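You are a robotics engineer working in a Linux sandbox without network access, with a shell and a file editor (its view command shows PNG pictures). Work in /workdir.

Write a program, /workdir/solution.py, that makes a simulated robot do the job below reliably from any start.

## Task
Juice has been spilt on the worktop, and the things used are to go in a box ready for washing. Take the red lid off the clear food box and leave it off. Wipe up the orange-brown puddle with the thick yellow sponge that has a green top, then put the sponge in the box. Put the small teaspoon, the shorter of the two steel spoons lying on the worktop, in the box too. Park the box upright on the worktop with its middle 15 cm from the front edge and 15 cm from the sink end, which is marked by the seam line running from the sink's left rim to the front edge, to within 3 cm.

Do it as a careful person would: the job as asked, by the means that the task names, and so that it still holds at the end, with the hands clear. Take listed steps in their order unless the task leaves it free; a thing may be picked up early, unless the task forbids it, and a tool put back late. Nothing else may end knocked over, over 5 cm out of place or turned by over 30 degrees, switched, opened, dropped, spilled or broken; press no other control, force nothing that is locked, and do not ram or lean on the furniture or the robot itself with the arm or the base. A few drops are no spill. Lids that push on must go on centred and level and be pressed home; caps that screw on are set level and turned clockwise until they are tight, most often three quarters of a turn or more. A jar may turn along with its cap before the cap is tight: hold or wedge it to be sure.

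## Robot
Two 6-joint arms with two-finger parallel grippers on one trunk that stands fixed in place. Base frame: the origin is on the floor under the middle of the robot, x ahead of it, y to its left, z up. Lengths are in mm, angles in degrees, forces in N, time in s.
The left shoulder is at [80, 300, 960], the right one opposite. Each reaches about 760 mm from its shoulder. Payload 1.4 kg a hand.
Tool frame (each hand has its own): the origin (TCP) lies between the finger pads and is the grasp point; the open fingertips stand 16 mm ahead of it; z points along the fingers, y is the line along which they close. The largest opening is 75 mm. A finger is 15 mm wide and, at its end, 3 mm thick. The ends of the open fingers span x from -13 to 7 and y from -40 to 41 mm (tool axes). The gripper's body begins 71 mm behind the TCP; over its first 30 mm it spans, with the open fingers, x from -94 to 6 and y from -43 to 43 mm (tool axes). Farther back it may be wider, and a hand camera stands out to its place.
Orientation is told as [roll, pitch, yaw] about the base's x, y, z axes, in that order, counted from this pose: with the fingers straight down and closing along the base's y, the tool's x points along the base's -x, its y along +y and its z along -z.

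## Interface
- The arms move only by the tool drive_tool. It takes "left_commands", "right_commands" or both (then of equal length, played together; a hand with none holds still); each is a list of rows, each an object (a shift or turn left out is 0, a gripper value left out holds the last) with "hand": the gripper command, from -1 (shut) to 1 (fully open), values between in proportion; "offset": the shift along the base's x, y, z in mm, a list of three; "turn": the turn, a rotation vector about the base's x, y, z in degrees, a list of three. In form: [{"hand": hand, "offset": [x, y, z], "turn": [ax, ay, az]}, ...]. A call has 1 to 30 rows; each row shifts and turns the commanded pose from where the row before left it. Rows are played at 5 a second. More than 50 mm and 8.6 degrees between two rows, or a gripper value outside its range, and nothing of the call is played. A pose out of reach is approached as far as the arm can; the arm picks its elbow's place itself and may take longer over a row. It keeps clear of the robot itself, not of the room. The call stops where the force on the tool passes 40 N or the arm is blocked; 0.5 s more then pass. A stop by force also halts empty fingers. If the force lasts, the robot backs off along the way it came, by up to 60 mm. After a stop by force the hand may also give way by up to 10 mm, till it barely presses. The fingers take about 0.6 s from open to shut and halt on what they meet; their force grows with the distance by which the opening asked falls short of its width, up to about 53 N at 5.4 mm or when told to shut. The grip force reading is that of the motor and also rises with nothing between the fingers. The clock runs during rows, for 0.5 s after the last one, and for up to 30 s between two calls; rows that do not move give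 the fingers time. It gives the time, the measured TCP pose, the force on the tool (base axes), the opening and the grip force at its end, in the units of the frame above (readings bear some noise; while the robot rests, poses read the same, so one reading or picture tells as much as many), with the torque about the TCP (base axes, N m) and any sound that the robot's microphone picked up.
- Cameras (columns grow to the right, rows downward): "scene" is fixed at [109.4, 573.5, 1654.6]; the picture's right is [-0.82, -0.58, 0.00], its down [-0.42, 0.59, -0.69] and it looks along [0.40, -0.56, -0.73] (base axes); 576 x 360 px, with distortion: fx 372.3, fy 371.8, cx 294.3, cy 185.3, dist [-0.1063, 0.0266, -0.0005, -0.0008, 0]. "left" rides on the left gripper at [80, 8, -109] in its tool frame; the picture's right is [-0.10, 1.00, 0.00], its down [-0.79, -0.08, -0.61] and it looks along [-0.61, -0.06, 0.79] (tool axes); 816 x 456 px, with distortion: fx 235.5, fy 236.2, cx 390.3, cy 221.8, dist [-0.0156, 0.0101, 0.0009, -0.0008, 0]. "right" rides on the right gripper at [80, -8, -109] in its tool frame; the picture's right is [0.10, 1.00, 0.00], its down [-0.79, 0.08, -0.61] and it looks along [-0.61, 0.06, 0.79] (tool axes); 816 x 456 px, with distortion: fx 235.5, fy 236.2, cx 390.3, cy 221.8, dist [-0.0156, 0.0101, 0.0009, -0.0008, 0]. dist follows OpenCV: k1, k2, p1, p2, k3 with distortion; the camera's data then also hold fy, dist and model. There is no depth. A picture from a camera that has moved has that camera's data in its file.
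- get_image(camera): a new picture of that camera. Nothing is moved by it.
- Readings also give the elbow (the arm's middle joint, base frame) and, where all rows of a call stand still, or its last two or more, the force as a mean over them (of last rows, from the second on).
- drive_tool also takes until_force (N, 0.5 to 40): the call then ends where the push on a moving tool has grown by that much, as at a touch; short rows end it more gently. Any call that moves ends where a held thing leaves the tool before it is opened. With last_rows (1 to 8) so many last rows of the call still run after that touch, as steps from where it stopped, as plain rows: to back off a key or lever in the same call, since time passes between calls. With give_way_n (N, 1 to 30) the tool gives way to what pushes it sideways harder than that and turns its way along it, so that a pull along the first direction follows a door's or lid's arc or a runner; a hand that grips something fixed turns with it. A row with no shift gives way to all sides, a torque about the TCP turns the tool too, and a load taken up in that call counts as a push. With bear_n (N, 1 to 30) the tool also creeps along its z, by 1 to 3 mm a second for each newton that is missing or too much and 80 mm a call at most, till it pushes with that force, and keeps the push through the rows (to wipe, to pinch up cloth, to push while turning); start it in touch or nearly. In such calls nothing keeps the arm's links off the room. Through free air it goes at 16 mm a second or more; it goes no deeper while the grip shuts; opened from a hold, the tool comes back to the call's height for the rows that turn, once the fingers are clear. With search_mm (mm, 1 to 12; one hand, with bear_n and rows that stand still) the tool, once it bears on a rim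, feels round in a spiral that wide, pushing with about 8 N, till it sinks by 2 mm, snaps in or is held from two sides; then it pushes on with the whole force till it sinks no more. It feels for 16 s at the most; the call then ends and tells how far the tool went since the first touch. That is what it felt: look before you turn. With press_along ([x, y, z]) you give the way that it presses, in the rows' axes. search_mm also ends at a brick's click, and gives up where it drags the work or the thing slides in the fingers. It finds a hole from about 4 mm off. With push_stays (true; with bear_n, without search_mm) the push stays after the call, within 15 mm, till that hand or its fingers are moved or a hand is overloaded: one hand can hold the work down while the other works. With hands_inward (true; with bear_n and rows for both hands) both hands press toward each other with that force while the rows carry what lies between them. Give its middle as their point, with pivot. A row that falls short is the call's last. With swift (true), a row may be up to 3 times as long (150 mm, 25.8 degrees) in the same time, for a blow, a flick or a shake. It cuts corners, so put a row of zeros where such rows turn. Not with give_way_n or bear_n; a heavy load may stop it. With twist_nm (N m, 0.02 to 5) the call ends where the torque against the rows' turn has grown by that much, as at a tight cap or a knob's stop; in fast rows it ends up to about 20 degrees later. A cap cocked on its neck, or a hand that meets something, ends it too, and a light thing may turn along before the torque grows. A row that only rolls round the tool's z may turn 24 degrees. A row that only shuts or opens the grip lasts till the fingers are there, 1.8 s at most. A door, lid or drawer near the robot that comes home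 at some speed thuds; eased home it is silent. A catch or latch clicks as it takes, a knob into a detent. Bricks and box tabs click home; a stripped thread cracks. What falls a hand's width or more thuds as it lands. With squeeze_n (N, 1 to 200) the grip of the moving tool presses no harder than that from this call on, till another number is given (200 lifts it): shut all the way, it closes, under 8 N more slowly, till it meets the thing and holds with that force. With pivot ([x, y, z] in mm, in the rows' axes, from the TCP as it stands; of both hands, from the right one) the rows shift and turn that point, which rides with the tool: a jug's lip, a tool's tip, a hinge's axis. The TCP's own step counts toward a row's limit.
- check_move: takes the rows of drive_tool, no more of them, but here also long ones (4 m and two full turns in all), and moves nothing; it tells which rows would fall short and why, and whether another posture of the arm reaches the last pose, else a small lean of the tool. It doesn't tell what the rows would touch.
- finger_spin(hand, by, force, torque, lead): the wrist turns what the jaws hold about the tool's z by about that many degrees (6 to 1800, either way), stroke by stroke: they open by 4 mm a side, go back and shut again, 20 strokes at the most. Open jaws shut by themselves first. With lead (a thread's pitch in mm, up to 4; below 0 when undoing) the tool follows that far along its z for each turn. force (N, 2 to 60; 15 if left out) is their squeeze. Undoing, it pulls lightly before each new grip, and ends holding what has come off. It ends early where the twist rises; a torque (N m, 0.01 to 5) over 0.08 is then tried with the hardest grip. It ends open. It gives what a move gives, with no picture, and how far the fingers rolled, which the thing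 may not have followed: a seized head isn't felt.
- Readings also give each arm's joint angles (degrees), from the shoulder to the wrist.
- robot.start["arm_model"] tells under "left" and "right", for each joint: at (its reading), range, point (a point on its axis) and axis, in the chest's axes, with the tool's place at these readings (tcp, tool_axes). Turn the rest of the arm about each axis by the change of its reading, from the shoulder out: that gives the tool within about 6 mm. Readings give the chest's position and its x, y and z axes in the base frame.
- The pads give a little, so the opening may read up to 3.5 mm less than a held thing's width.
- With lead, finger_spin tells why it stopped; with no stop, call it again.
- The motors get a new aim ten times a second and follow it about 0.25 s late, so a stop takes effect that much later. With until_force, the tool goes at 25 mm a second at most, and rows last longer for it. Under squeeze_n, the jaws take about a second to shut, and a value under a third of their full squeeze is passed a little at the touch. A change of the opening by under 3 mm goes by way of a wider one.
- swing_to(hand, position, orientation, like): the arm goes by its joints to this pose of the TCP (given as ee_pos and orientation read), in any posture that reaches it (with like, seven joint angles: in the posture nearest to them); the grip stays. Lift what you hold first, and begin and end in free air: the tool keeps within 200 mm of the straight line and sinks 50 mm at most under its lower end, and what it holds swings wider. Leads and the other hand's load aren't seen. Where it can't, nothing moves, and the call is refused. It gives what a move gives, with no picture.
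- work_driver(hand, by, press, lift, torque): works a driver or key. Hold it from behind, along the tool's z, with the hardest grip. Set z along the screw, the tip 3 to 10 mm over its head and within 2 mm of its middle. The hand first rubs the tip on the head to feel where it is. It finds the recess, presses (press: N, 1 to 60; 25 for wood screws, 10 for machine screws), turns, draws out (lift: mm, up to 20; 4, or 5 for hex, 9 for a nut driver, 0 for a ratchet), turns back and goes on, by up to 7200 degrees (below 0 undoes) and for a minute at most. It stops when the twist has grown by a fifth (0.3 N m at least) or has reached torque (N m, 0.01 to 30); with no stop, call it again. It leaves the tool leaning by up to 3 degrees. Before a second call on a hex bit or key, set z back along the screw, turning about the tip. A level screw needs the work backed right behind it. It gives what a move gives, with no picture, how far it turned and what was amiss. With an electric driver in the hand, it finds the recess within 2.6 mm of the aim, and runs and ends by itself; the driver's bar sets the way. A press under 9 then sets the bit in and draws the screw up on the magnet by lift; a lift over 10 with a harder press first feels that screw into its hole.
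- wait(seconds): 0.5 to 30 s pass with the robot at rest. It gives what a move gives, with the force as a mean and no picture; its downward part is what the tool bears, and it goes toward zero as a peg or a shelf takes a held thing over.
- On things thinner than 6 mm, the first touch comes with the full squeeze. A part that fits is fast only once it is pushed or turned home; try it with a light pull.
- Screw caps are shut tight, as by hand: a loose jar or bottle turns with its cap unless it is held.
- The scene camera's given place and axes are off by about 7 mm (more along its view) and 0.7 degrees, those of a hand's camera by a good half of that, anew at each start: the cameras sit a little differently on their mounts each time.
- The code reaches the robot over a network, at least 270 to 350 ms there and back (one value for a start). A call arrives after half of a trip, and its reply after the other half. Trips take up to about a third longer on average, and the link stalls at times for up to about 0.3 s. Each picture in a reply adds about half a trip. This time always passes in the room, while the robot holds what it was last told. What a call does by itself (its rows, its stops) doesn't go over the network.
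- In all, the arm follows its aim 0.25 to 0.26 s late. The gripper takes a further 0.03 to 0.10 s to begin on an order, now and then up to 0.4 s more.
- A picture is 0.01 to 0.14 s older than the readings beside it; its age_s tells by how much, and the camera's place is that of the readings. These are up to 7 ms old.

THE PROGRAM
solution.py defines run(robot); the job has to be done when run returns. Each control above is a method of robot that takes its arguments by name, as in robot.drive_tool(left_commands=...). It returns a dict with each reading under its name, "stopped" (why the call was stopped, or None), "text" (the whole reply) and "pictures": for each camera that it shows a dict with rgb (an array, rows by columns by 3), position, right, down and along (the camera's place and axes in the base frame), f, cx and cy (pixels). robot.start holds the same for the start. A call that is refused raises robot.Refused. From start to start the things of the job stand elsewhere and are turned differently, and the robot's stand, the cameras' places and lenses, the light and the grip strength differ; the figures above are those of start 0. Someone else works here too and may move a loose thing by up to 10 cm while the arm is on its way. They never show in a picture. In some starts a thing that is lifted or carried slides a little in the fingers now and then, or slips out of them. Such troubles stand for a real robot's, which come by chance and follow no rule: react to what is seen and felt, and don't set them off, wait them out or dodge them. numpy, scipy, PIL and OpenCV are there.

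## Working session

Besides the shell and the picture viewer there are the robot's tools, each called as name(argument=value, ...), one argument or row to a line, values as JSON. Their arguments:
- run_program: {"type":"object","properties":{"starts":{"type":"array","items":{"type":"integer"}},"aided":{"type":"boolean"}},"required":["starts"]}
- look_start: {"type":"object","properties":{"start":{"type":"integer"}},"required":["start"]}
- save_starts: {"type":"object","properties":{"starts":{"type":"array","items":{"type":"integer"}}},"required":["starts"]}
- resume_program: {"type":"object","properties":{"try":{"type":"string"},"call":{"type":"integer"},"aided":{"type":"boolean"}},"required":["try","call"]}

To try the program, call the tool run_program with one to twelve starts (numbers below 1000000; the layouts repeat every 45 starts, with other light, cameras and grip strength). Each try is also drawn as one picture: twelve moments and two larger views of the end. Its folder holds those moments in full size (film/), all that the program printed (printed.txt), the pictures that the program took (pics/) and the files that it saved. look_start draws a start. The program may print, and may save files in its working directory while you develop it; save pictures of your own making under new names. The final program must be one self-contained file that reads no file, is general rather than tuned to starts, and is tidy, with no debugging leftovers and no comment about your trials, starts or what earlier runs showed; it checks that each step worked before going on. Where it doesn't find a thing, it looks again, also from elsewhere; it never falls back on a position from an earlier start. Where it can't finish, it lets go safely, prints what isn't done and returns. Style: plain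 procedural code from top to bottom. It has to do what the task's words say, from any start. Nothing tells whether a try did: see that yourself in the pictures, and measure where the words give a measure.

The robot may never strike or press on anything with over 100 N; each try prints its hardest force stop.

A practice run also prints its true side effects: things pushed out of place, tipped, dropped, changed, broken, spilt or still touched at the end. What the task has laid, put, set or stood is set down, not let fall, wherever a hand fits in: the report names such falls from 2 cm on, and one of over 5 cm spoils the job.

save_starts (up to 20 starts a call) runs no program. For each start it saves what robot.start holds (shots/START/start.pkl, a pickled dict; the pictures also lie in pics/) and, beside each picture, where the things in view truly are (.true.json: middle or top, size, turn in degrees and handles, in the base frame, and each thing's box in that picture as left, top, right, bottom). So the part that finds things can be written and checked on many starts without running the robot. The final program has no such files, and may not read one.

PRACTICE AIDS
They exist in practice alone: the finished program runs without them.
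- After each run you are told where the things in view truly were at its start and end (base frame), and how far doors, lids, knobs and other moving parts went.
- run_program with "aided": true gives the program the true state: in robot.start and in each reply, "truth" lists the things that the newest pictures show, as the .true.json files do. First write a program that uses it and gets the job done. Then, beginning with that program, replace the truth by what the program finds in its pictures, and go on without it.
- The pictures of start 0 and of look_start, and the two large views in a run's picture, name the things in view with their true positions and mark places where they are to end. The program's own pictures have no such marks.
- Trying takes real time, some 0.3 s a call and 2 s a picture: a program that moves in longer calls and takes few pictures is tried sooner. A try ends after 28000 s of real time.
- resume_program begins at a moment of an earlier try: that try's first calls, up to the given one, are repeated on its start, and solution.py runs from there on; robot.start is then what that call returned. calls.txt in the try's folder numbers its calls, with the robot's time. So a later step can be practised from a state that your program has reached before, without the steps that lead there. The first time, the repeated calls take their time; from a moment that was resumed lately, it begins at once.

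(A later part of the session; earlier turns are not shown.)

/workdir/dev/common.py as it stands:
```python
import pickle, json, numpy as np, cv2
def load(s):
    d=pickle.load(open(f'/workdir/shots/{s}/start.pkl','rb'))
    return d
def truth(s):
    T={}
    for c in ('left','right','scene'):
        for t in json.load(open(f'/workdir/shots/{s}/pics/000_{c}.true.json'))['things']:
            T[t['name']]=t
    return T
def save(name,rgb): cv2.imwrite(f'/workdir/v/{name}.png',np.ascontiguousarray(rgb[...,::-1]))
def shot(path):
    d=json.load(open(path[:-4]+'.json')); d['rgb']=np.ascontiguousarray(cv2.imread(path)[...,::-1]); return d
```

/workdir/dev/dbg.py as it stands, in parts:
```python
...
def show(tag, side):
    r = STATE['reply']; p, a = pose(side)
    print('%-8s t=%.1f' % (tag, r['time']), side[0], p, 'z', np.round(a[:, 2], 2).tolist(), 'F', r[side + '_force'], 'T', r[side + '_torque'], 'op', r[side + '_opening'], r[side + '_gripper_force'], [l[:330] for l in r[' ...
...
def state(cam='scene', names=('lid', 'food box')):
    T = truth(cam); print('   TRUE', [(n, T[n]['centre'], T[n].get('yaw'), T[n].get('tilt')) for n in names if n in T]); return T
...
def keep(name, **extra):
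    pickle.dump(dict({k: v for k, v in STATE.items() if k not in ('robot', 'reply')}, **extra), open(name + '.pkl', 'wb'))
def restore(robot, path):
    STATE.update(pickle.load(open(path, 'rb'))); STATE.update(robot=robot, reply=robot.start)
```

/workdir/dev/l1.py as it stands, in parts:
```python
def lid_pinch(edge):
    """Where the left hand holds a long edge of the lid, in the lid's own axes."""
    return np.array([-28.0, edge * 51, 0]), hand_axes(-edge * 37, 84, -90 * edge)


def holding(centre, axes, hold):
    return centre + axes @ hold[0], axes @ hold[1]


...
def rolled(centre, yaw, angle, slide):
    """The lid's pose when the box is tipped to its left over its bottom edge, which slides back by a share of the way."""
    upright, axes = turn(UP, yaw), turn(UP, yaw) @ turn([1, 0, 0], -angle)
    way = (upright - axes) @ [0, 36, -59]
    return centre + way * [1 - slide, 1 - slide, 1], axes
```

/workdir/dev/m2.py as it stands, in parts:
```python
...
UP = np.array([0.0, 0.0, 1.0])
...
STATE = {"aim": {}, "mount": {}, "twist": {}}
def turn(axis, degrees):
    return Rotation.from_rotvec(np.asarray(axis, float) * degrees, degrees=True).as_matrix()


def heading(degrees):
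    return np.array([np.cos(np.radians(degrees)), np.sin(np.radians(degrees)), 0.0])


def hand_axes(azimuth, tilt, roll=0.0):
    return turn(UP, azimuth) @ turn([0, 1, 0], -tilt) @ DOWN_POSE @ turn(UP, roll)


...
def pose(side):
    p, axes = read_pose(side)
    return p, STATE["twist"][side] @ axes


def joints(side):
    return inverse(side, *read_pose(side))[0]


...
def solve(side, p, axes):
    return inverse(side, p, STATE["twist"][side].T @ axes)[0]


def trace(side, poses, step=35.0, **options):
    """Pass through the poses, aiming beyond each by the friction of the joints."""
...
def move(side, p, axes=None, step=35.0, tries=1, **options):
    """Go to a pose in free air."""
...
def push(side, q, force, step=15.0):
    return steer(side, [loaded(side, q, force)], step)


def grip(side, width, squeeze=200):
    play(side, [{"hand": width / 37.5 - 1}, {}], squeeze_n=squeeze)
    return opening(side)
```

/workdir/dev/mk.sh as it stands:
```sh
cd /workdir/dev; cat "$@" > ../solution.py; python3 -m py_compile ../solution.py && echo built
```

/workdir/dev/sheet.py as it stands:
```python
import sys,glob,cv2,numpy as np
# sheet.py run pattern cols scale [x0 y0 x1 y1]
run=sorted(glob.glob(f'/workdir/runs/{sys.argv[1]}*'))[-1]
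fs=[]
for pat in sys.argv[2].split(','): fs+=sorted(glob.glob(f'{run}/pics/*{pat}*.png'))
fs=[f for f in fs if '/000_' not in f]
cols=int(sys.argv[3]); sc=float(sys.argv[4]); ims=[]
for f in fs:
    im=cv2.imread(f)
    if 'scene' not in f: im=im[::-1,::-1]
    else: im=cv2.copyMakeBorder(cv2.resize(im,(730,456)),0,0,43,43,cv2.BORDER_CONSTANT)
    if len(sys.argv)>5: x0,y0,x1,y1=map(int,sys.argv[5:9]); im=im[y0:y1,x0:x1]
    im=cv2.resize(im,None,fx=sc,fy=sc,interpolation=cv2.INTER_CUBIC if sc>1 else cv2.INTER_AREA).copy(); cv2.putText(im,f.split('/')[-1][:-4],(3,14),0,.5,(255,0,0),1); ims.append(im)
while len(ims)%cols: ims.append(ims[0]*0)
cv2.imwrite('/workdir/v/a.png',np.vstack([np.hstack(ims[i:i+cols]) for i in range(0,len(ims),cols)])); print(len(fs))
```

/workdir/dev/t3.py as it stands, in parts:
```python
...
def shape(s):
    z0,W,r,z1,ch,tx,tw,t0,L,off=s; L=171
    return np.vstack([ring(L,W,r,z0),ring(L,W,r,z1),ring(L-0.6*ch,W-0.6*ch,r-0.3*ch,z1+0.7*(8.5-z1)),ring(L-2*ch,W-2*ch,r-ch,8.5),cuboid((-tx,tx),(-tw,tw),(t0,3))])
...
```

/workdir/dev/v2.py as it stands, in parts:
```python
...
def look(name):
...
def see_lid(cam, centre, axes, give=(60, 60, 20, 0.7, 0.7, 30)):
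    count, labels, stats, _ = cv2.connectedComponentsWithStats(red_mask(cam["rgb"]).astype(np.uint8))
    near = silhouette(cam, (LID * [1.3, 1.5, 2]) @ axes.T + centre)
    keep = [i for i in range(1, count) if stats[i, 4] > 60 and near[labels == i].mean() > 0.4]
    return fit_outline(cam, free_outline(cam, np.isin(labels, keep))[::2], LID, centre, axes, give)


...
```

resume_program(
  try="runs/032_start0",
  call=49,
  aided=true,
)

```text
start 0: the program ran to its end; ended at 97 s after 39 calls; force stops 1, the hardest at 40 N; side effects: food box tipped; food box is still touched; food box/cap is still touched; sponge was laid on the spill, not wiped over it; picture: runs/037_start0/film.png
truly, at the start (base frame, mm): food box middle [620.0, 50.0, 930.0], turned 0.0 degrees; sponge middle [670.0, -160.0, 916.0]; teaspoon middle [616.0, 291.0, 907.0], turned 78.0 degrees; worktop top [760.0, 520.0, 900.0], turned -90.0 degrees; scouring pad middle [530.0, 400.0, 905.0]; top kitchen drawer middle [622.0, 85.0, 777.0], slid to 0.0 (shut 0.0, open 475.0); lid middle [620.0, 50.0, 959.0], turned 0.0 degrees; mug middle [510.0, 684.0, 954.0], turned -90.0 degrees
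truly, at the end (base frame, mm): food box middle [537.0, 134.0, 957.0], turned -34.0 degrees; sponge middle [670.0, -160.0, 916.0]; teaspoon middle [616.0, 291.0, 907.0], turned 78.0 degrees; worktop top [760.0, 520.0, 900.0], turned -90.0 degrees; lid middle [556.0, 161.0, 969.0], turned -33.0 degrees; scouring pad middle [530.0, 400.0, 905.0]; top kitchen drawer middle [622.0, 85.0, 777.0], slid to 0.0 (shut 0.0, open 475.0); dish brush middle [875.0, 0.0, 920.0], turned 82.0 degrees; second kitchen drawer middle [622.0, 85.0, 634.0], slid to 0.0 (shut 0.0, open 475.0); plain spoon middle [756.0, 442.0, 905.0], turned -2.0 degrees; teacup middle [950.0, 200.0, 931.0], turned 110.0 degrees
truly, parts that move: top kitchen drawer slides from 0 (shut) to 475 (open) mm: 0 at the start, 0 to 0 on the way, 0 at the end; second kitchen drawer slides from 0 (shut) to 475 (open) mm: 0 at the start, 0 to 0 on the way, 0 at the end; third kitchen drawer slides from 0 (shut) to 475 (open) mm: 0 at the start, 0 to 0 on the way, 0 at the end
0.69, -0.66] F [-2.3, -2.4, 11.6] T [0.09, -0.15, 0.03] op 0.0 38.8 []
   TRUE [('lid', [537.0, 102.0, 950.0], -33.0, 76), ('food box', [520.0, 75.0, 942.0], -33.0, 77)]
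swing    t=75.5 l [ 507.5   99.  1012.2] z [0.77, -0.26, -0.58] F [-4.1, 4.5, -2.2] T [-0.46, -0.13, -0.07] op 15.5 53.2 []
         t=75.5 r [505.   42.4 980.8] z [0.31, 0.69, -0.66] F [-3.9, -2.5, 11.9] T [0.05, -0.21, -0.05] op 0.0 38.6 []
   TRUE [('lid', [538.0, 103.0, 950.0], -33.0, 73), ('food box', [520.0, 76.0, 942.0], -33.0, 77)]
swing    t=77.8 l [ 507.3   97.5 1014.7] z [0.79, -0.23, -0.58] F [7.3, -3.1, 0.0] T [-0.46, -0.03, -0.15] op 15.5 53.4 []
         t=77.8 r [504.9  42.4 980.7] z [0.31, 0.69, -0.66] F [-3.5, -3.1, 11.5] T [0.08, -0.27, -0.08] op 0.0 39.3 []
   TRUE [('lid', [540.0, 105.0, 953.0], -33.0, 69), ('food box', [522.0, 77.0, 943.0], -35.0, 75)]
swing    t=80.2 l [ 507.5   98.7 1016.2] z [0.79, -0.22, -0.58] F [-1.2, 0.9, -8.0] T [-0.41, -0.36, -0.02] op 15.5 52.9 []
         t=80.2 r [504.7  42.9 980.8] z [0.31, 0.69, -0.66] F [-3.8, -2.2, 11.4] T [0.09, -0.25, -0.02] op 0.0 38.9 []
   TRUE [('lid', [540.0, 106.0, 955.0], -34.0, 68), ('food box', [522.0, 78.0, 944.0], -34.0, 73)]
swing    t=83.0 l [ 509.1  116.3 1019.7] z [0.77, -0.23, -0.6] F [-4.8, 0.1, -9.4] T [-0.15, -0.45, 0.1] op 15.5 53.0 []
         t=83.0 r [503.1  49.8 981.4] z [0.31, 0.69, -0.65] F [-4.1, -1.3, 10.1] T [0.08, -0.19, 0.0] op 0.0 39.2 []
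   TRUE [('lid', [537.0, 120.0, 957.0], -35.0, 69), ('food box', [518.0, 93.0, 946.0], -36.0, 74)]
swing    t=86.0 l [ 525.7  151.7 1031.5] z [0.76, -0.2, -0.62] F [4.4, -2.6, 0.6] T [0.02, 0.08, 0.06] op 15.5 52.8 ['stopped in row 5 (right hand): the force on the tool passed its limit at 40 N (the readings are from after the stop); the commanded pose is now the measured one']
         t=86.0 r [491.5  32.9 918.2] z [0.22, 0.6, -0.77] F [0.7, 0.4, 0.2] T [0.1, -0.03, 0.03] op 0.0 0.1 ['stopped in row 5 (right hand): the force on the tool passed its limit at 40 N (the readings are from after the stop); the commanded pose is now the measured one']
   TRUE [('lid', [556.0, 161.0, 970.0], -33.0, 67), ('food box', [537.0, 134.0, 958.0], -34.0, 71)]
unload   t=88.8 r [500.1  46.5 939.7] z [0.26, 0.66, -0.7] F [2.9, 1.3, -2.5] T [-0.08, 0.01, 0.0] op 0.0 0.1 []
   TRUE [('lid', [556.0, 161.0, 970.0], -33.0, 67), ('food box', [537.0, 134.0, 957.0], -34.0, 71)]
   TRUE [('lid', [556.0, 161.0, 969.0], -33.0, 68), ('food box', [537.0, 134.0, 957.0], -34.0, 71)]
```

```bash
cd /workdir; cat runs/037*/printed.txt | cut -c1-200 | head -24; python3 dev/sheet.py 037 left 3 1.2 280 150 680 456
```

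```text
press    t=62.5 r [500.   32.8 982. ] z [0.28, 0.67, -0.69] F [2.0, -0.6, 16.2] T [-0.04, -0.2, -0.16] op 0.0 38.9 []
   TRUE [('lid', [530.0, 89.0, 949.0], -33.0, 76), ('food box', [515.0, 65.0, 942.0], -33.0, 76)]
pull4    t=64.4 l [ 506.4   97.8 1012.7] z [0.72, -0.36, -0.6] F [-1.1, -4.0, 1.7] T [0.62, 0.05, -0.02] op 15.7 53.1 []
   TRUE [('lid', [532.0, 92.0, 949.0], -33.0, 80), ('food box', [517.0, 68.0, 944.0], -33.0, 80)]
pull7    t=66.2 l [ 507.2  100.  1012.6] z [0.72, -0.35, -0.6] F [-5.1, -3.5, -0.6] T [0.44, 0.02, -0.13] op 15.7 52.6 []
   TRUE [('lid', [533.0, 93.0, 949.0], -33.0, 81), ('food box', [517.0, 69.0, 945.0], -33.0, 81)]
pull9    t=67.8 l [ 509.2  104.2 1012.5] z [0.73, -0.34, -0.6] F [-3.2, -5.9, 1.2] T [0.32, -0.12, -0.13] op 15.7 53.0 ['heard: pop']
   TRUE [('lid', [534.0, 97.0, 949.0], -32.0, 81), ('food box', [518.0, 72.0, 943.0], -32.0, 78)]
relax    t=69.6 l [ 508.7  102.9 1012.9] z [0.72, -0.35, -0.59] F [-0.3, -3.0, 1.2] T [0.27, -0.19, 0.1] op 15.7 53.3 []
   TRUE [('lid', [535.0, 97.0, 949.0], -33.0, 80), ('food box', [518.0, 72.0, 942.0], -33.0, 78)]
ease     t=71.4 r [504.9  41.6 981.4] z [0.31, 0.69, -0.66] F [-2.5, -2.2, 12.4] T [0.12, -0.1, 0.08] op 0.0 39.1 []
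   TRUE [('lid', [536.0, 100.0, 949.0], -33.0, 80), ('food box', [520.0, 75.0, 942.0], -33.0, 77)]
swing    t=73.2 l [ 507.5  100.1 1012.7] z [0.74, -0.32, -0.59] F [3.5, 0.0, 1.6] T [-0.21, 0.0, -0.06] op 15.7 53.0 []
         t=73.2 r [505.   42.1 981.1] z [0.31, 0.69, -0.66] F [-2.3, -2.4, 11.6] T [0.09, -0.15, 0.03] op 0.0 38.8 []
   TRUE [('lid', [537.0, 102.0, 950.0], -33.0, 76), ('food box', [520.0, 75.0, 942.0], -33.0, 77)]
swing    t=75.5 l [ 507.5   99.  1012.2] z [0.77, -0.26, -0.58] F [-4.1, 4.5, -2.2] T [-0.46, -0.13, -0.07] op 15.5 53.2 []
         t=75.5 r [505.   42.4 980.8] z [0.31, 0.69, -0.66] F [-3.9, -2.5, 11.9] T [0.05, -0.21, -0.05] op 0.0 38.6 []
   TRUE [('lid', [538.0, 103.0, 950.0], -33.0, 73), ('food box', [520.0, 76.0, 942.0], -33.0, 77)]
swing    t=77.8 l [ 507.3   97.5 1014.7] z [0.79, -0.23, -0.58] F [7.3, -3.1, 0.0] T [-0.46, -0.03, -0.15] op 15.5 53.4 []
         t=77.8 r [504.9  42.4 980.7] z [0.31, 0.69, -0.66] F [-3.5, -3.1, 11.5] T [0.08, -0.27, -0.08] op 0.0 39.3 []
   TRUE [('lid', [540.0, 105.0, 953.0], -33.0, 69), ('food box', [522.0, 77.0, 943.0], -35.0, 75)]
swing    t=80.2 l [ 507.5   98.7 1016.2] z [0.79, -0.22, -0.58] F [-1.2, 0.9, -8.0] T [-0.41, -0.36, -0.02] op 15.5 52.9 []
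         t=80.2 r [504.7  42.9 980.8] z [0.31, 0.69, -0.66] F [-3.8, -2.2, 11.4] T [0.09, -0.25, -0.02] op 0.0 38.9 []
   TRUE [('lid', [540.0, 106.0, 955.0], -34.0, 68), ('food box', [522.0, 78.0, 944.0], -34.0, 73)]
7
```

View /workdir/v/a.png

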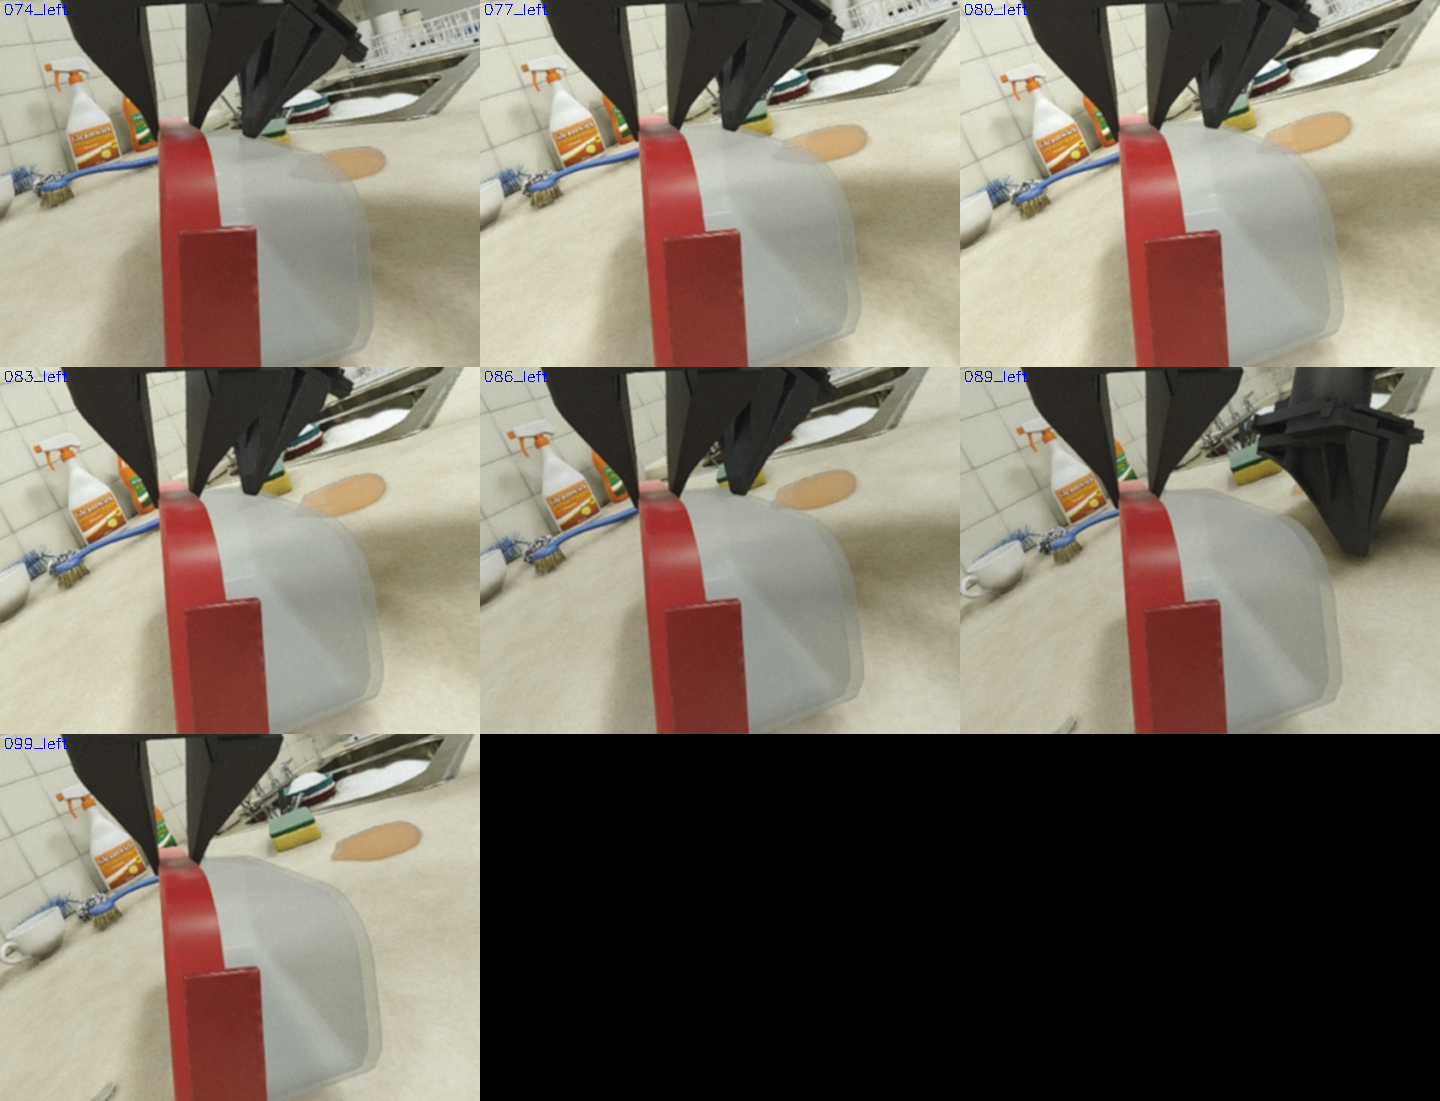

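```bash
cd /workdir; python3 - <<'EOF'
import cv2,numpy as np,glob
a=cv2.imread('runs/036_start0/pics/089_left.png')[::-1,::-1][240:456,380:760]
b=cv2.imread('runs/036_start0/pics/094_right.png')[::-1,::-1][225:410,290:480]
c=cv2.imread(sorted(glob.glob('runs/032_start0/pics/*left.png'))[1])[::-1,::-1]
print(sorted(glob.glob('runs/032_start0/pics/*left.png')))
a=cv2.resize(a,None,fx=2.6,fy=2.6,interpolation=cv2.INTER_CUBIC); b=cv2.resize(b,(577,a.shape[0]),interpolation=cv2.INTER_CUBIC)
top=np.hstack([a,b])
d=cv2.imread(sorted(glob.glob('runs/032_start0/pics/*left.png'))[4])[::-1,::-1]
bot=np.hstack([c[156:456,300:700],d[156:456,250:650]]); bot=cv2.resize(bot,(top.shape[1],int(300*top.shape[1]/800)),interpolation=cv2.INTER_CUBIC)
cv2.imwrite('v/a.png',np.vstack([top,bot]))
EOF
python3 -c "
import sys; sys.path.insert(0,'/workdir/dev')
from common import *
T=truth(0); print(T['lid'],T['food box'])"
```

```text
['runs/032_start0/pics/000_left.png', 'runs/032_start0/pics/005_left.png', 'runs/032_start0/pics/007_left.png', 'runs/032_start0/pics/010_left.png', 'runs/032_start0/pics/026_left.png', 'runs/032_start0/pics/028_left.png', 'runs/032_start0/pics/031_left.png', 'runs/032_start0/pics/039_left.png', 'runs/032_start0/pics/042_left.png', 'runs/032_start0/pics/045_left.png']
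{'name': 'lid', 'centre': [620.0, 50.0, 959.0], 'size': [170.0, 98.0, 17.0], 'yaw': 0.0, 'tilt': 0, 'foot_top_z': [951.0, 968.0], 'box': [224, 148, 288, 193]} {'name': 'food box', 'centre': [620.0, 50.0, 930.0], 'size': [162.0, 90.0, 61.0], 'yaw': 0.0, 'tilt': 0, 'foot_top_z': [900.0, 961.0], 'box': [230, 174, 283, 201]}
```

View /workdir/v/a.png

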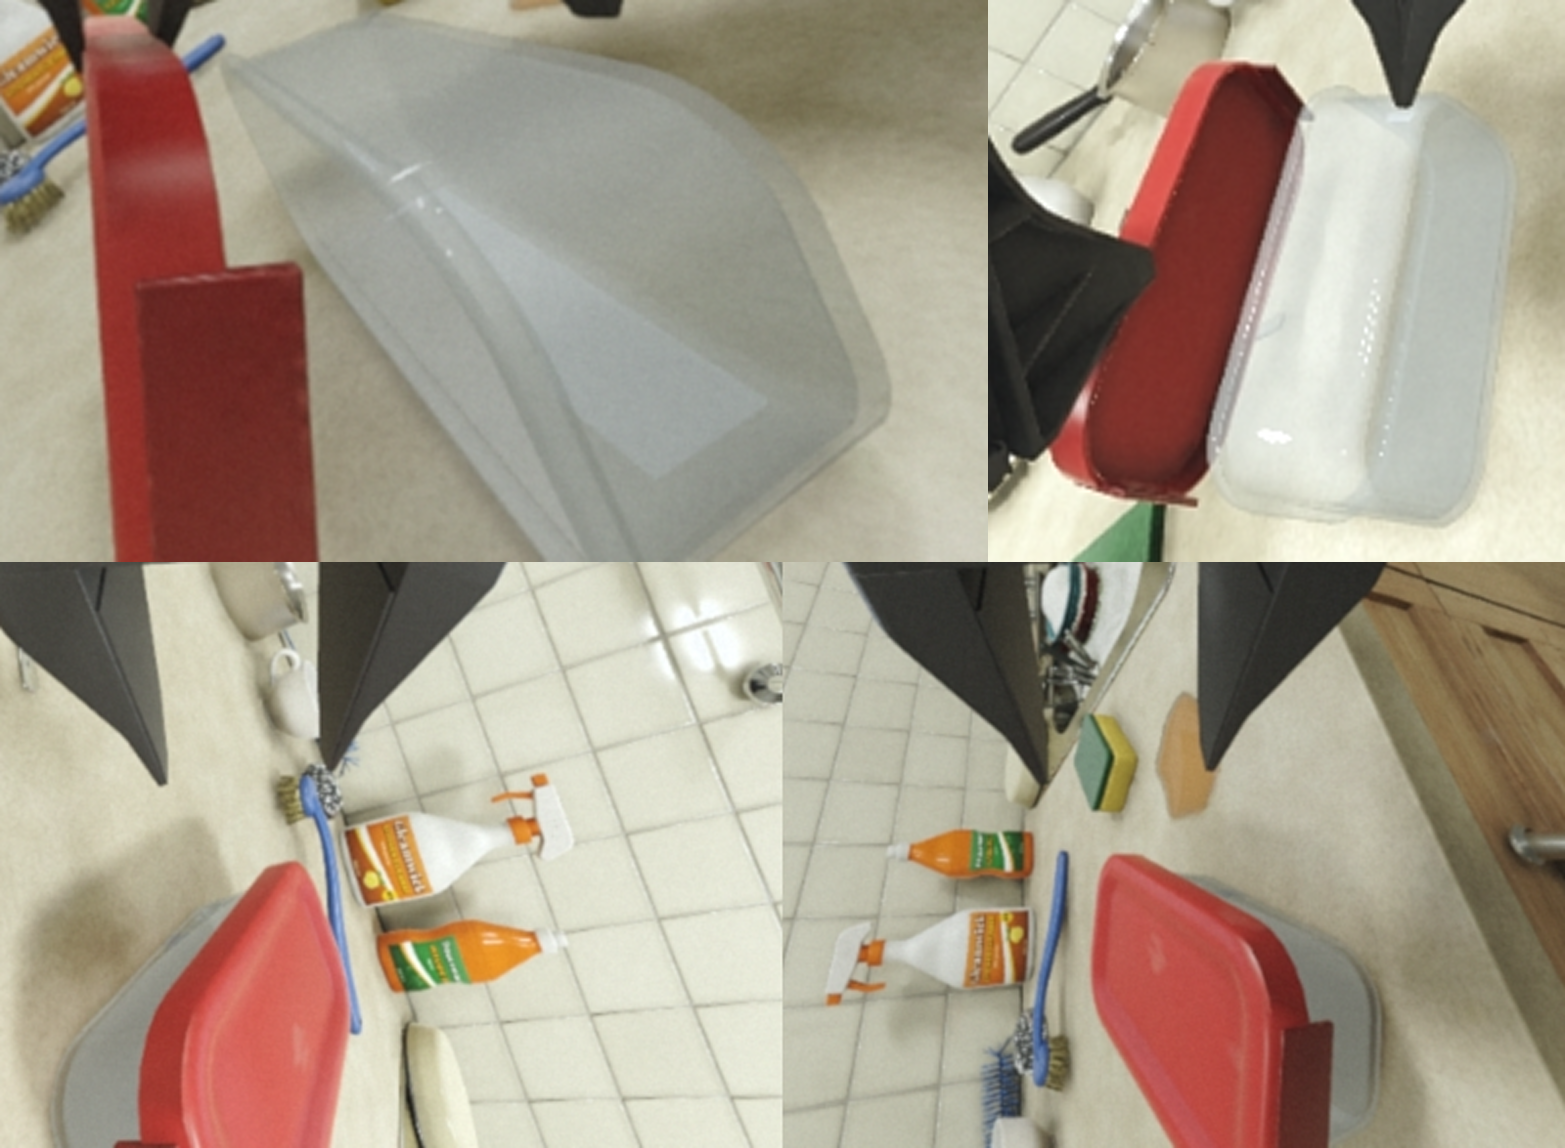

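```bash
cd /workdir/dev; cat > e.py <<'EOF'


def run(robot):
    restore(robot,'/workdir/runs/032_start0/s.pkl')
    lid,yaw,c,B,R=[STATE[k] for k in ('lid','yaw','c','B','R')]
    spot=c+B@[0,-40,-38]-15*R[:,2]
    qr=solve('right',spot,R); ql=joints('left'); n=heading(yaw+90)
    push('right',qr,[0,0,-16]); show('press','right'); state()
    p,A=pose('left')
    ql2=solve('left',p,turn(heading(yaw),-8)@A)
    for f in (4,7,9,11,13,15):
        push('left',ql2,n*f); show('pull%d'%f,'left'); popped='pop' in STATE['reply']['text']; state()
        if popped: break
    push('left',ql,n*0); show('relax','left'); state()
    push('right',qr,[0,0,3]); show('unload','right'); state()
    move('right',spot-n*60+UP*60,R); move('right',[lid[0]-60,-330,1080],hand_axes(30,40,0)); state()
    trace('left',[holding(*rolled(lid,yaw,a,0.5),lid_pinch(-1)) for a in (68,60,50,40,30,20,10)],step=12); show('rolled','left'); state()
    p,A=holding(lid,turn(UP,yaw),lid_pinch(-1))
    move('left',p-UP*4,turn(np.cross(UP,A[:,2]),-5)@A,step=8); show('level','left'); state(); look('left')
    keep('s')
EOF
sh mk.sh m2.py v2.py l1.py dbg.py e.py
```

```text
built
```

resume_program(
  try="runs/032_start0",
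  call=49,
  aided=true,
)

```text
start 0: the program ran to its end; ended at 86 s after 20 calls; force stops 0; side effects: food box is still touched; food box/cap is still touched; sponge was laid on the spill, not wiped over it; picture: runs/038_start0/film.png
truly, at the start (base frame, mm): food box middle [620.0, 50.0, 930.0], turned 0.0 degrees; sponge middle [670.0, -160.0, 916.0]; teaspoon middle [616.0, 291.0, 907.0], turned 78.0 degrees; worktop top [760.0, 520.0, 900.0], turned -90.0 degrees; scouring pad middle [530.0, 400.0, 905.0]; top kitchen drawer middle [622.0, 85.0, 777.0], slid to 0.0 (shut 0.0, open 475.0); lid middle [620.0, 50.0, 959.0], turned 0.0 degrees; mug middle [510.0, 684.0, 954.0], turned -90.0 degrees
truly, at the end (base frame, mm): food box middle [516.0, 48.0, 930.0], turned -30.0 degrees; sponge middle [670.0, -160.0, 916.0]; teaspoon middle [616.0, 291.0, 907.0], turned 78.0 degrees; worktop top [760.0, 520.0, 900.0], turned -90.0 degrees; lid middle [516.0, 48.0, 962.0], turned -30.0 degrees; top kitchen drawer middle [622.0, 85.0, 777.0], slid to 0.0 (shut 0.0, open 475.0); second kitchen drawer middle [622.0, 85.0, 634.0], slid to 0.0 (shut 0.0, open 475.0); scouring pad middle [530.0, 400.0, 905.0]; dish brush middle [875.0, 0.0, 920.0], turned 82.0 degrees
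truly, parts that move: top kitchen drawer slides from 0 (shut) to 475 (open) mm: 0 at the start, 0 to 0 on the way, 0 at the end; second kitchen drawer slides from 0 (shut) to 475 (open) mm: 0 at the start, 0 to 0 on the way, 0 at the end
press    t=62.5 r [500.   32.8 982. ] z [0.28, 0.67, -0.69] F [2.0, -0.6, 16.2] T [-0.04, -0.2, -0.16] op 0.0 38.9 []
   TRUE [('lid', [530.0, 89.0, 949.0], -33.0, 76), ('food box', [515.0, 65.0, 942.0], -33.0, 76)]
pull4    t=64.4 l [ 506.6   98.2 1012.5] z [0.72, -0.36, -0.59] F [-7.1, -1.2, -2.3] T [0.57, -0.09, -0.02] op 15.7 53.1 []
   TRUE [('lid', [532.0, 92.0, 949.0], -33.0, 81), ('food box', [517.0, 68.0, 945.0], -33.0, 81)]
pull7    t=66.2 l [ 507.3  100.2 1012.6] z [0.72, -0.35, -0.59] F [-5.2, -3.4, -0.8] T [0.42, -0.03, -0.13] op 15.7 52.6 []
   TRUE [('lid', [533.0, 93.0, 949.0], -33.0, 81), ('food box', [517.0, 69.0, 945.0], -33.0, 81)]
pull9    t=67.8 l [ 509.1  103.9 1012.5] z [0.73, -0.34, -0.6] F [-2.1, -5.8, 2.4] T [0.3, 0.03, -0.19] op 15.7 53.0 ['heard: pop']
   TRUE [('lid', [534.0, 97.0, 949.0], -32.0, 81), ('food box', [518.0, 71.0, 943.0], -33.0, 78)]
relax    t=70.0 l [ 504.6   93.6 1012.4] z [0.74, -0.32, -0.6] F [-0.3, 3.7, -0.7] T [-0.12, -0.09, -0.15] op 15.7 53.3 []
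   TRUE [('lid', [534.0, 96.0, 950.0], -32.0, 77), ('food box', [518.0, 71.0, 942.0], -33.0, 77)]
unload   t=73.4 r [504.5  40.3 995.1] z [0.3, 0.71, -0.64] F [-0.2, -1.5, -3.0] T [-0.04, -0.04, 0.02] op 0.0 39.4 []
   TRUE [('lid', [534.0, 95.0, 950.0], -32.0, 77), ('food box', [518.0, 70.0, 942.0], -32.0, 77)]
   TRUE [('lid', [533.0, 94.0, 949.0], -32.0, 77), ('food box', [518.0, 69.0, 942.0], -32.0, 77)]
rolled   t=82.8 l [462.6  15.6 986.4] z [0.97, 0.13, -0.19] F [-0.6, 0.0, 4.8] T [-0.04, -0.17, -0.12] op 15.6 52.5 []
   TRUE [('lid', [516.0, 52.0, 968.0], -30.0, 12), ('food box', [512.0, 47.0, 938.0], -30.0, 12)]
level    t=85.0 l [459.2  11.  967.4] z [0.99, 0.15, -0.01] F [1.1, -0.1, 4.0] T [0.01, 0.08, -0.03] op 15.6 52.8 []
   TRUE [('lid', [516.0, 48.0, 962.0], -30.0, 2), ('food box', [516.0, 48.0, 930.0], -30.0, 0)]
```

```bash
cd /workdir; tail -2 runs/038*/calls.txt
```

```text
68 85.4 s get_image
69 85.9 s get_image
```

```bash
cd /workdir/dev; cat > e.py <<'EOF'


def run(robot):
    restore(robot,'/workdir/runs/038_start0/s.pkl')
    yaw=-30; n=heading(yaw+90)
    p,A=pose('left')
    grip('left',26); show('open','left'); state()
    goal=p-n*3
    for k in range(4):
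        move('left',goal,A,step=6); e=pose('left')[0]-goal; print('err',e@n,e[2])
        if abs(e@n)<0.5: break
    state(); look('left')
    grip('left',0,15); show('grip','left'); state(); look('left')
    for z in (6,14,25,45):
        move('left',goal+UP*z,A,step=6); show('lift','left'); state(); look('left')
EOF
sh mk.sh m2.py v2.py l1.py dbg.py e.py
```

```text
built
```

resume_program(
  try="runs/038_start0",
  call=69,
  aided=true,
)

```text
start 0: the program ran to its end; ended at 106 s after 21 calls; force stops 0; side effects: food box/cap is still touched; sponge was laid on the spill, not wiped over it; picture: runs/039_start0/film.png
truly, at the start (base frame, mm): food box middle [620.0, 50.0, 930.0], turned 0.0 degrees; sponge middle [670.0, -160.0, 916.0]; teaspoon middle [616.0, 291.0, 907.0], turned 78.0 degrees; worktop top [760.0, 520.0, 900.0], turned -90.0 degrees; scouring pad middle [530.0, 400.0, 905.0]; top kitchen drawer middle [622.0, 85.0, 777.0], slid to 0.0 (shut 0.0, open 475.0); lid middle [620.0, 50.0, 959.0], turned 0.0 degrees; mug middle [510.0, 684.0, 954.0], turned -90.0 degrees
truly, at the end (base frame, mm): food box middle [517.0, 46.0, 972.0], turned -30.0 degrees; sponge middle [670.0, -160.0, 916.0]; teaspoon middle [616.0, 291.0, 907.0], turned 78.0 degrees; worktop top [760.0, 520.0, 900.0], turned -90.0 degrees; lid middle [517.0, 46.0, 1003.0], turned -30.0 degrees; top kitchen drawer middle [622.0, 85.0, 777.0], slid to 0.0 (shut 0.0, open 475.0); scouring pad middle [530.0, 400.0, 905.0]; second kitchen drawer middle [622.0, 85.0, 634.0], slid to 0.0 (shut 0.0, open 475.0); dish brush middle [875.0, 0.0, 920.0], turned 82.0 degrees
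truly, parts that move: top kitchen drawer slides from 0 (shut) to 475 (open) mm: 0 at the start, 0 to 0 on the way, 0 at the end; second kitchen drawer slides from 0 (shut) to 475 (open) mm: 0 at the start, 0 to 0 on the way, 0 at the end
open     t=87.8 l [459.9  10.8 968.6] z [0.99, 0.14, 0.02] F [0.4, -1.6, 0.2] T [-0.04, 0.0, -0.03] op 25.6 0.0 []
   TRUE [('lid', [517.0, 48.0, 961.0], -30.0, 0), ('food box', [516.0, 48.0, 930.0], -30.0, 0)]
err 1.480384757729337 -4.0
err -0.16865334794731524 -2.900000000000091
   TRUE [('lid', [516.0, 48.0, 961.0], -30.0, 0), ('food box', [516.0, 48.0, 930.0], -30.0, 0)]
grip     t=94.2 l [456.3   8.5 967.9] z [0.99, 0.15, 0.01] F [0.8, -1.3, 0.2] T [-0.01, -0.02, 0.03] op 16.1 10.4 []
   TRUE [('lid', [516.0, 47.0, 961.0], -30.0, 0), ('food box', [516.0, 48.0, 930.0], -30.0, 0)]
lift     t=96.6 l [457.6   9.8 968.5] z [0.99, 0.15, 0.01] F [1.0, -2.0, -2.0] T [-0.03, -0.07, 0.01] op 16.1 9.8 []
   TRUE [('lid', [516.0, 47.0, 961.0], -30.0, 0), ('food box', [516.0, 48.0, 930.0], -30.0, 0)]
lift     t=99.2 l [458.5   8.1 973.3] z [0.99, 0.13, -0.0] F [1.9, -3.4, -5.9] T [-0.03, 0.05, 0.08] op 16.1 9.5 []
   TRUE [('lid', [517.0, 45.0, 964.0], -30.0, 1), ('food box', [517.0, 45.0, 934.0], -31.0, 1)]
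lift     t=101.7 l [457.9   6.9 986.3] z [0.99, 0.14, 0.0] F [0.2, -0.1, -4.3] T [-0.06, 0.01, -0.04] op 16.1 9.3 []
   TRUE [('lid', [518.0, 45.0, 978.0], -30.0, 1), ('food box', [518.0, 45.0, 948.0], -30.0, 1)]
lift     t=104.5 l [ 458.2    8.5 1011.6] z [0.99, 0.14, 0.0] F [-0.4, -0.9, -3.9] T [-0.01, 0.0, -0.02] op 16.1 9.9 []
   TRUE [('lid', [517.0, 46.0, 1003.0], -30.0, 0), ('food box', [517.0, 46.0, 972.0], -30.0, 0)]
```

```bash
cd /workdir; python3 dev/sheet.py 039 left 3 1.2 280 150 680 456
```

```text
7
```

View /workdir/v/a.png

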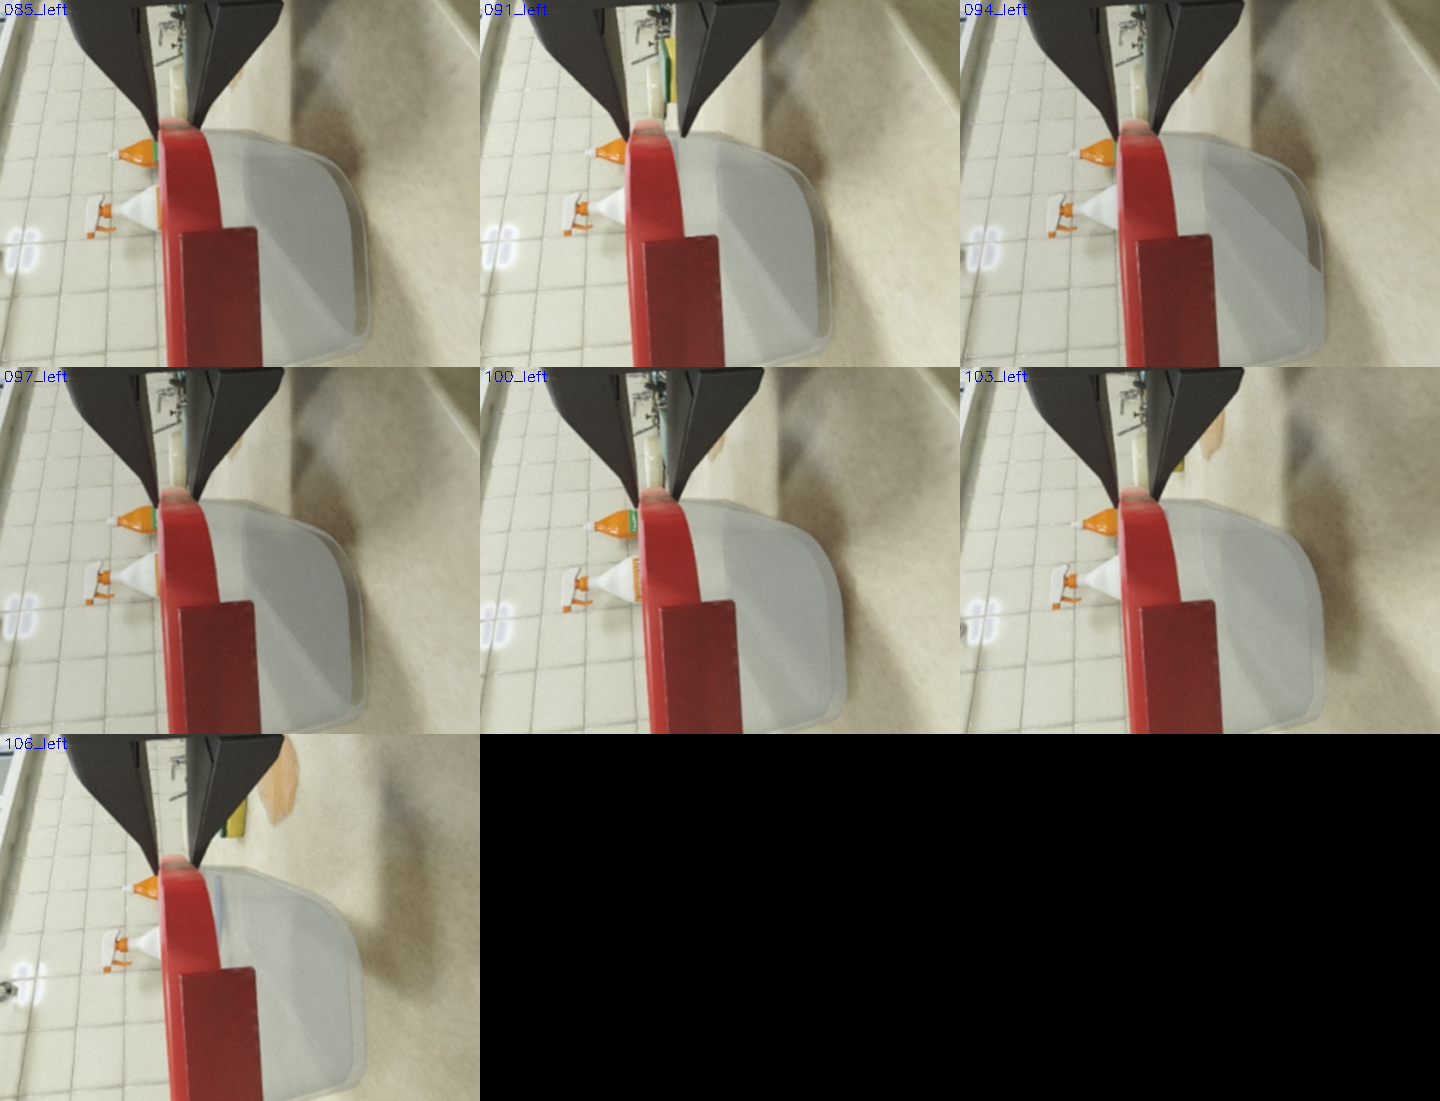

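```bash
cd /workdir/dev; cat >> dbg.py <<'EOF'
_play = play
def play(side, rows, **options):
    ok = _play(side, rows, **options)
    for l in STATE['reply']['text'].split('\n'):
        if l.startswith(('heard', 'stopped')): print('      !! t=%.1f' % STATE['reply']['time'], side, l[:150])
    return ok
EOF
cat > e.py <<'EOF'


def run(robot):
    restore(robot,'/workdir/runs/038_start0/s.pkl')
    yaw=-30; n=heading(yaw+90)
    p,A=pose('left')
    grip('left',40); show('open','left'); state()
    goal=p-n*3+UP*5
    for k in range(4):
        move('left',goal,A,step=6); e=pose('left')[0]-goal; print('err',e@n,e[2])
        if abs(e@n)<0.5: break
    state(); look('left')
    grip('left',0,15); show('grip','left'); state(); look('left')
    for z in (8,16,30):
        move('left',goal+UP*z,A,step=6); show('lift','left'); state(); look('left')
EOF
sh mk.sh m2.py v2.py l1.py dbg.py e.py
```

```text
built
```

resume_program(
  try="runs/038_start0",
  call=69,
  aided=true,
)

```text
start 0: the program ran to its end; ended at 103 s after 17 calls; force stops 0; side effects: food box/cap is still touched; sponge was laid on the spill, not wiped over it; picture: runs/040_start0/film.png
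truly, at the start (base frame, mm): food box middle [620.0, 50.0, 930.0], turned 0.0 degrees; sponge middle [670.0, -160.0, 916.0]; teaspoon middle [616.0, 291.0, 907.0], turned 78.0 degrees; worktop top [760.0, 520.0, 900.0], turned -90.0 degrees; scouring pad middle [530.0, 400.0, 905.0]; top kitchen drawer middle [622.0, 85.0, 777.0], slid to 0.0 (shut 0.0, open 475.0); lid middle [620.0, 50.0, 959.0], turned 0.0 degrees; mug middle [510.0, 684.0, 954.0], turned -90.0 degrees
truly, at the end (base frame, mm): food box middle [516.0, 48.0, 930.0], turned -32.0 degrees; sponge middle [670.0, -160.0, 916.0]; teaspoon middle [616.0, 291.0, 907.0], turned 78.0 degrees; worktop top [760.0, 520.0, 900.0], turned -90.0 degrees; lid middle [518.0, 44.0, 998.0], turned -31.0 degrees; top kitchen drawer middle [622.0, 85.0, 777.0], slid to 0.0 (shut 0.0, open 475.0); second kitchen drawer middle [622.0, 85.0, 634.0], slid to 0.0 (shut 0.0, open 475.0); scouring pad middle [530.0, 400.0, 905.0]; dish brush middle [875.0, 0.0, 920.0], turned 82.0 degrees
truly, parts that move: top kitchen drawer slides from 0 (shut) to 475 (open) mm: 0 at the start, 0 to 0 on the way, 0 at the end; second kitchen drawer slides from 0 (shut) to 475 (open) mm: 0 at the start, 0 to 0 on the way, 0 at the end
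open     t=88.0 l [460.4  11.2 968.6] z [0.99, 0.14, 0.02] F [0.5, -0.7, 0.3] T [-0.01, -0.09, 0.0] op 39.6 0.0 []
   TRUE [('lid', [517.0, 48.0, 961.0], -30.0, 0), ('food box', [516.0, 48.0, 930.0], -30.0, 0)]
err 0.48756443470177413 -7.5
   TRUE [('lid', [517.0, 48.0, 961.0], -30.0, 0), ('food box', [516.0, 48.0, 930.0], -30.0, 0)]
grip     t=94.1 l [457.    8.9 968.6] z [0.99, 0.16, -0.0] F [0.9, -0.1, -0.3] T [0.0, 0.0, -0.04] op 16.0 12.3 []
   TRUE [('lid', [517.0, 48.0, 961.0], -30.0, 0), ('food box', [516.0, 48.0, 930.0], -30.0, 0)]
lift     t=96.5 l [456.8  11.  974.7] z [0.99, 0.15, 0.0] F [2.4, -4.2, -3.7] T [-0.07, -0.02, 0.05] op 16.0 12.6 []
   TRUE [('lid', [516.0, 49.0, 967.0], -30.0, 1), ('food box', [515.0, 48.0, 932.0], -30.0, 3)]
lift     t=99.0 l [457.9   9.6 984. ] z [0.99, 0.14, 0.0] F [-0.6, 0.6, -3.4] T [-0.12, -0.05, 0.03] op 16.0 12.6 []
   TRUE [('lid', [517.0, 46.0, 976.0], -30.0, 1), ('food box', [515.0, 45.0, 936.0], -29.0, 10)]
lift     t=101.6 l [ 457.8    6.9 1005.5] z [0.99, 0.13, 0.01] F [1.9, -2.2, -2.8] T [-0.09, -0.01, 0.03] op 16.0 12.2 []
   TRUE [('lid', [518.0, 44.0, 998.0], -31.0, 1), ('food box', [516.0, 48.0, 930.0], -32.0, 0)]
```

```bash
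cd /workdir/dev; cat > e.py <<'EOF'


def run(robot):
    restore(robot,'/workdir/runs/038_start0/s.pkl')
    yaw=-30; n=heading(yaw+90)
    p,A=pose('left'); print(see_lid(look('left'),np.array([516,48,962.]),turn(UP,yaw),(8,8,8,3,3,3))[0]-p)
    grip('left',40); show('open','left'); state()
    p=p+UP*2
    for back in (4,5,6,7):
        goal=p-n*back
        for k in range(5):
            move('left',goal,A,step=6); e=pose('left')[0]-goal; print('err',round(e@n,1),round(e[2],1),end='; ')
            if abs(e@n)<0.4 and abs(e[2])<2: break
        grip('left',0,15); show('grip%d'%back,'left'); state(); c=see_lid(look('left'),np.array([516,48,962.]),turn(UP,yaw),(8,8,8,3,3,3))[0]; print('depth',(c-pose('left')[0])@n)
        q,B=pose('left')
        for z in (8,13):
            trace('left',[(q+UP*z,B)],step=6); show('lift','left'); state()
        trace('left',[(q+UP*1,B)],step=6); show('down','left'); state()
        grip('left',40); state()
EOF
sh mk.sh m2.py v2.py l1.py dbg.py e.py
```

```text
built
```

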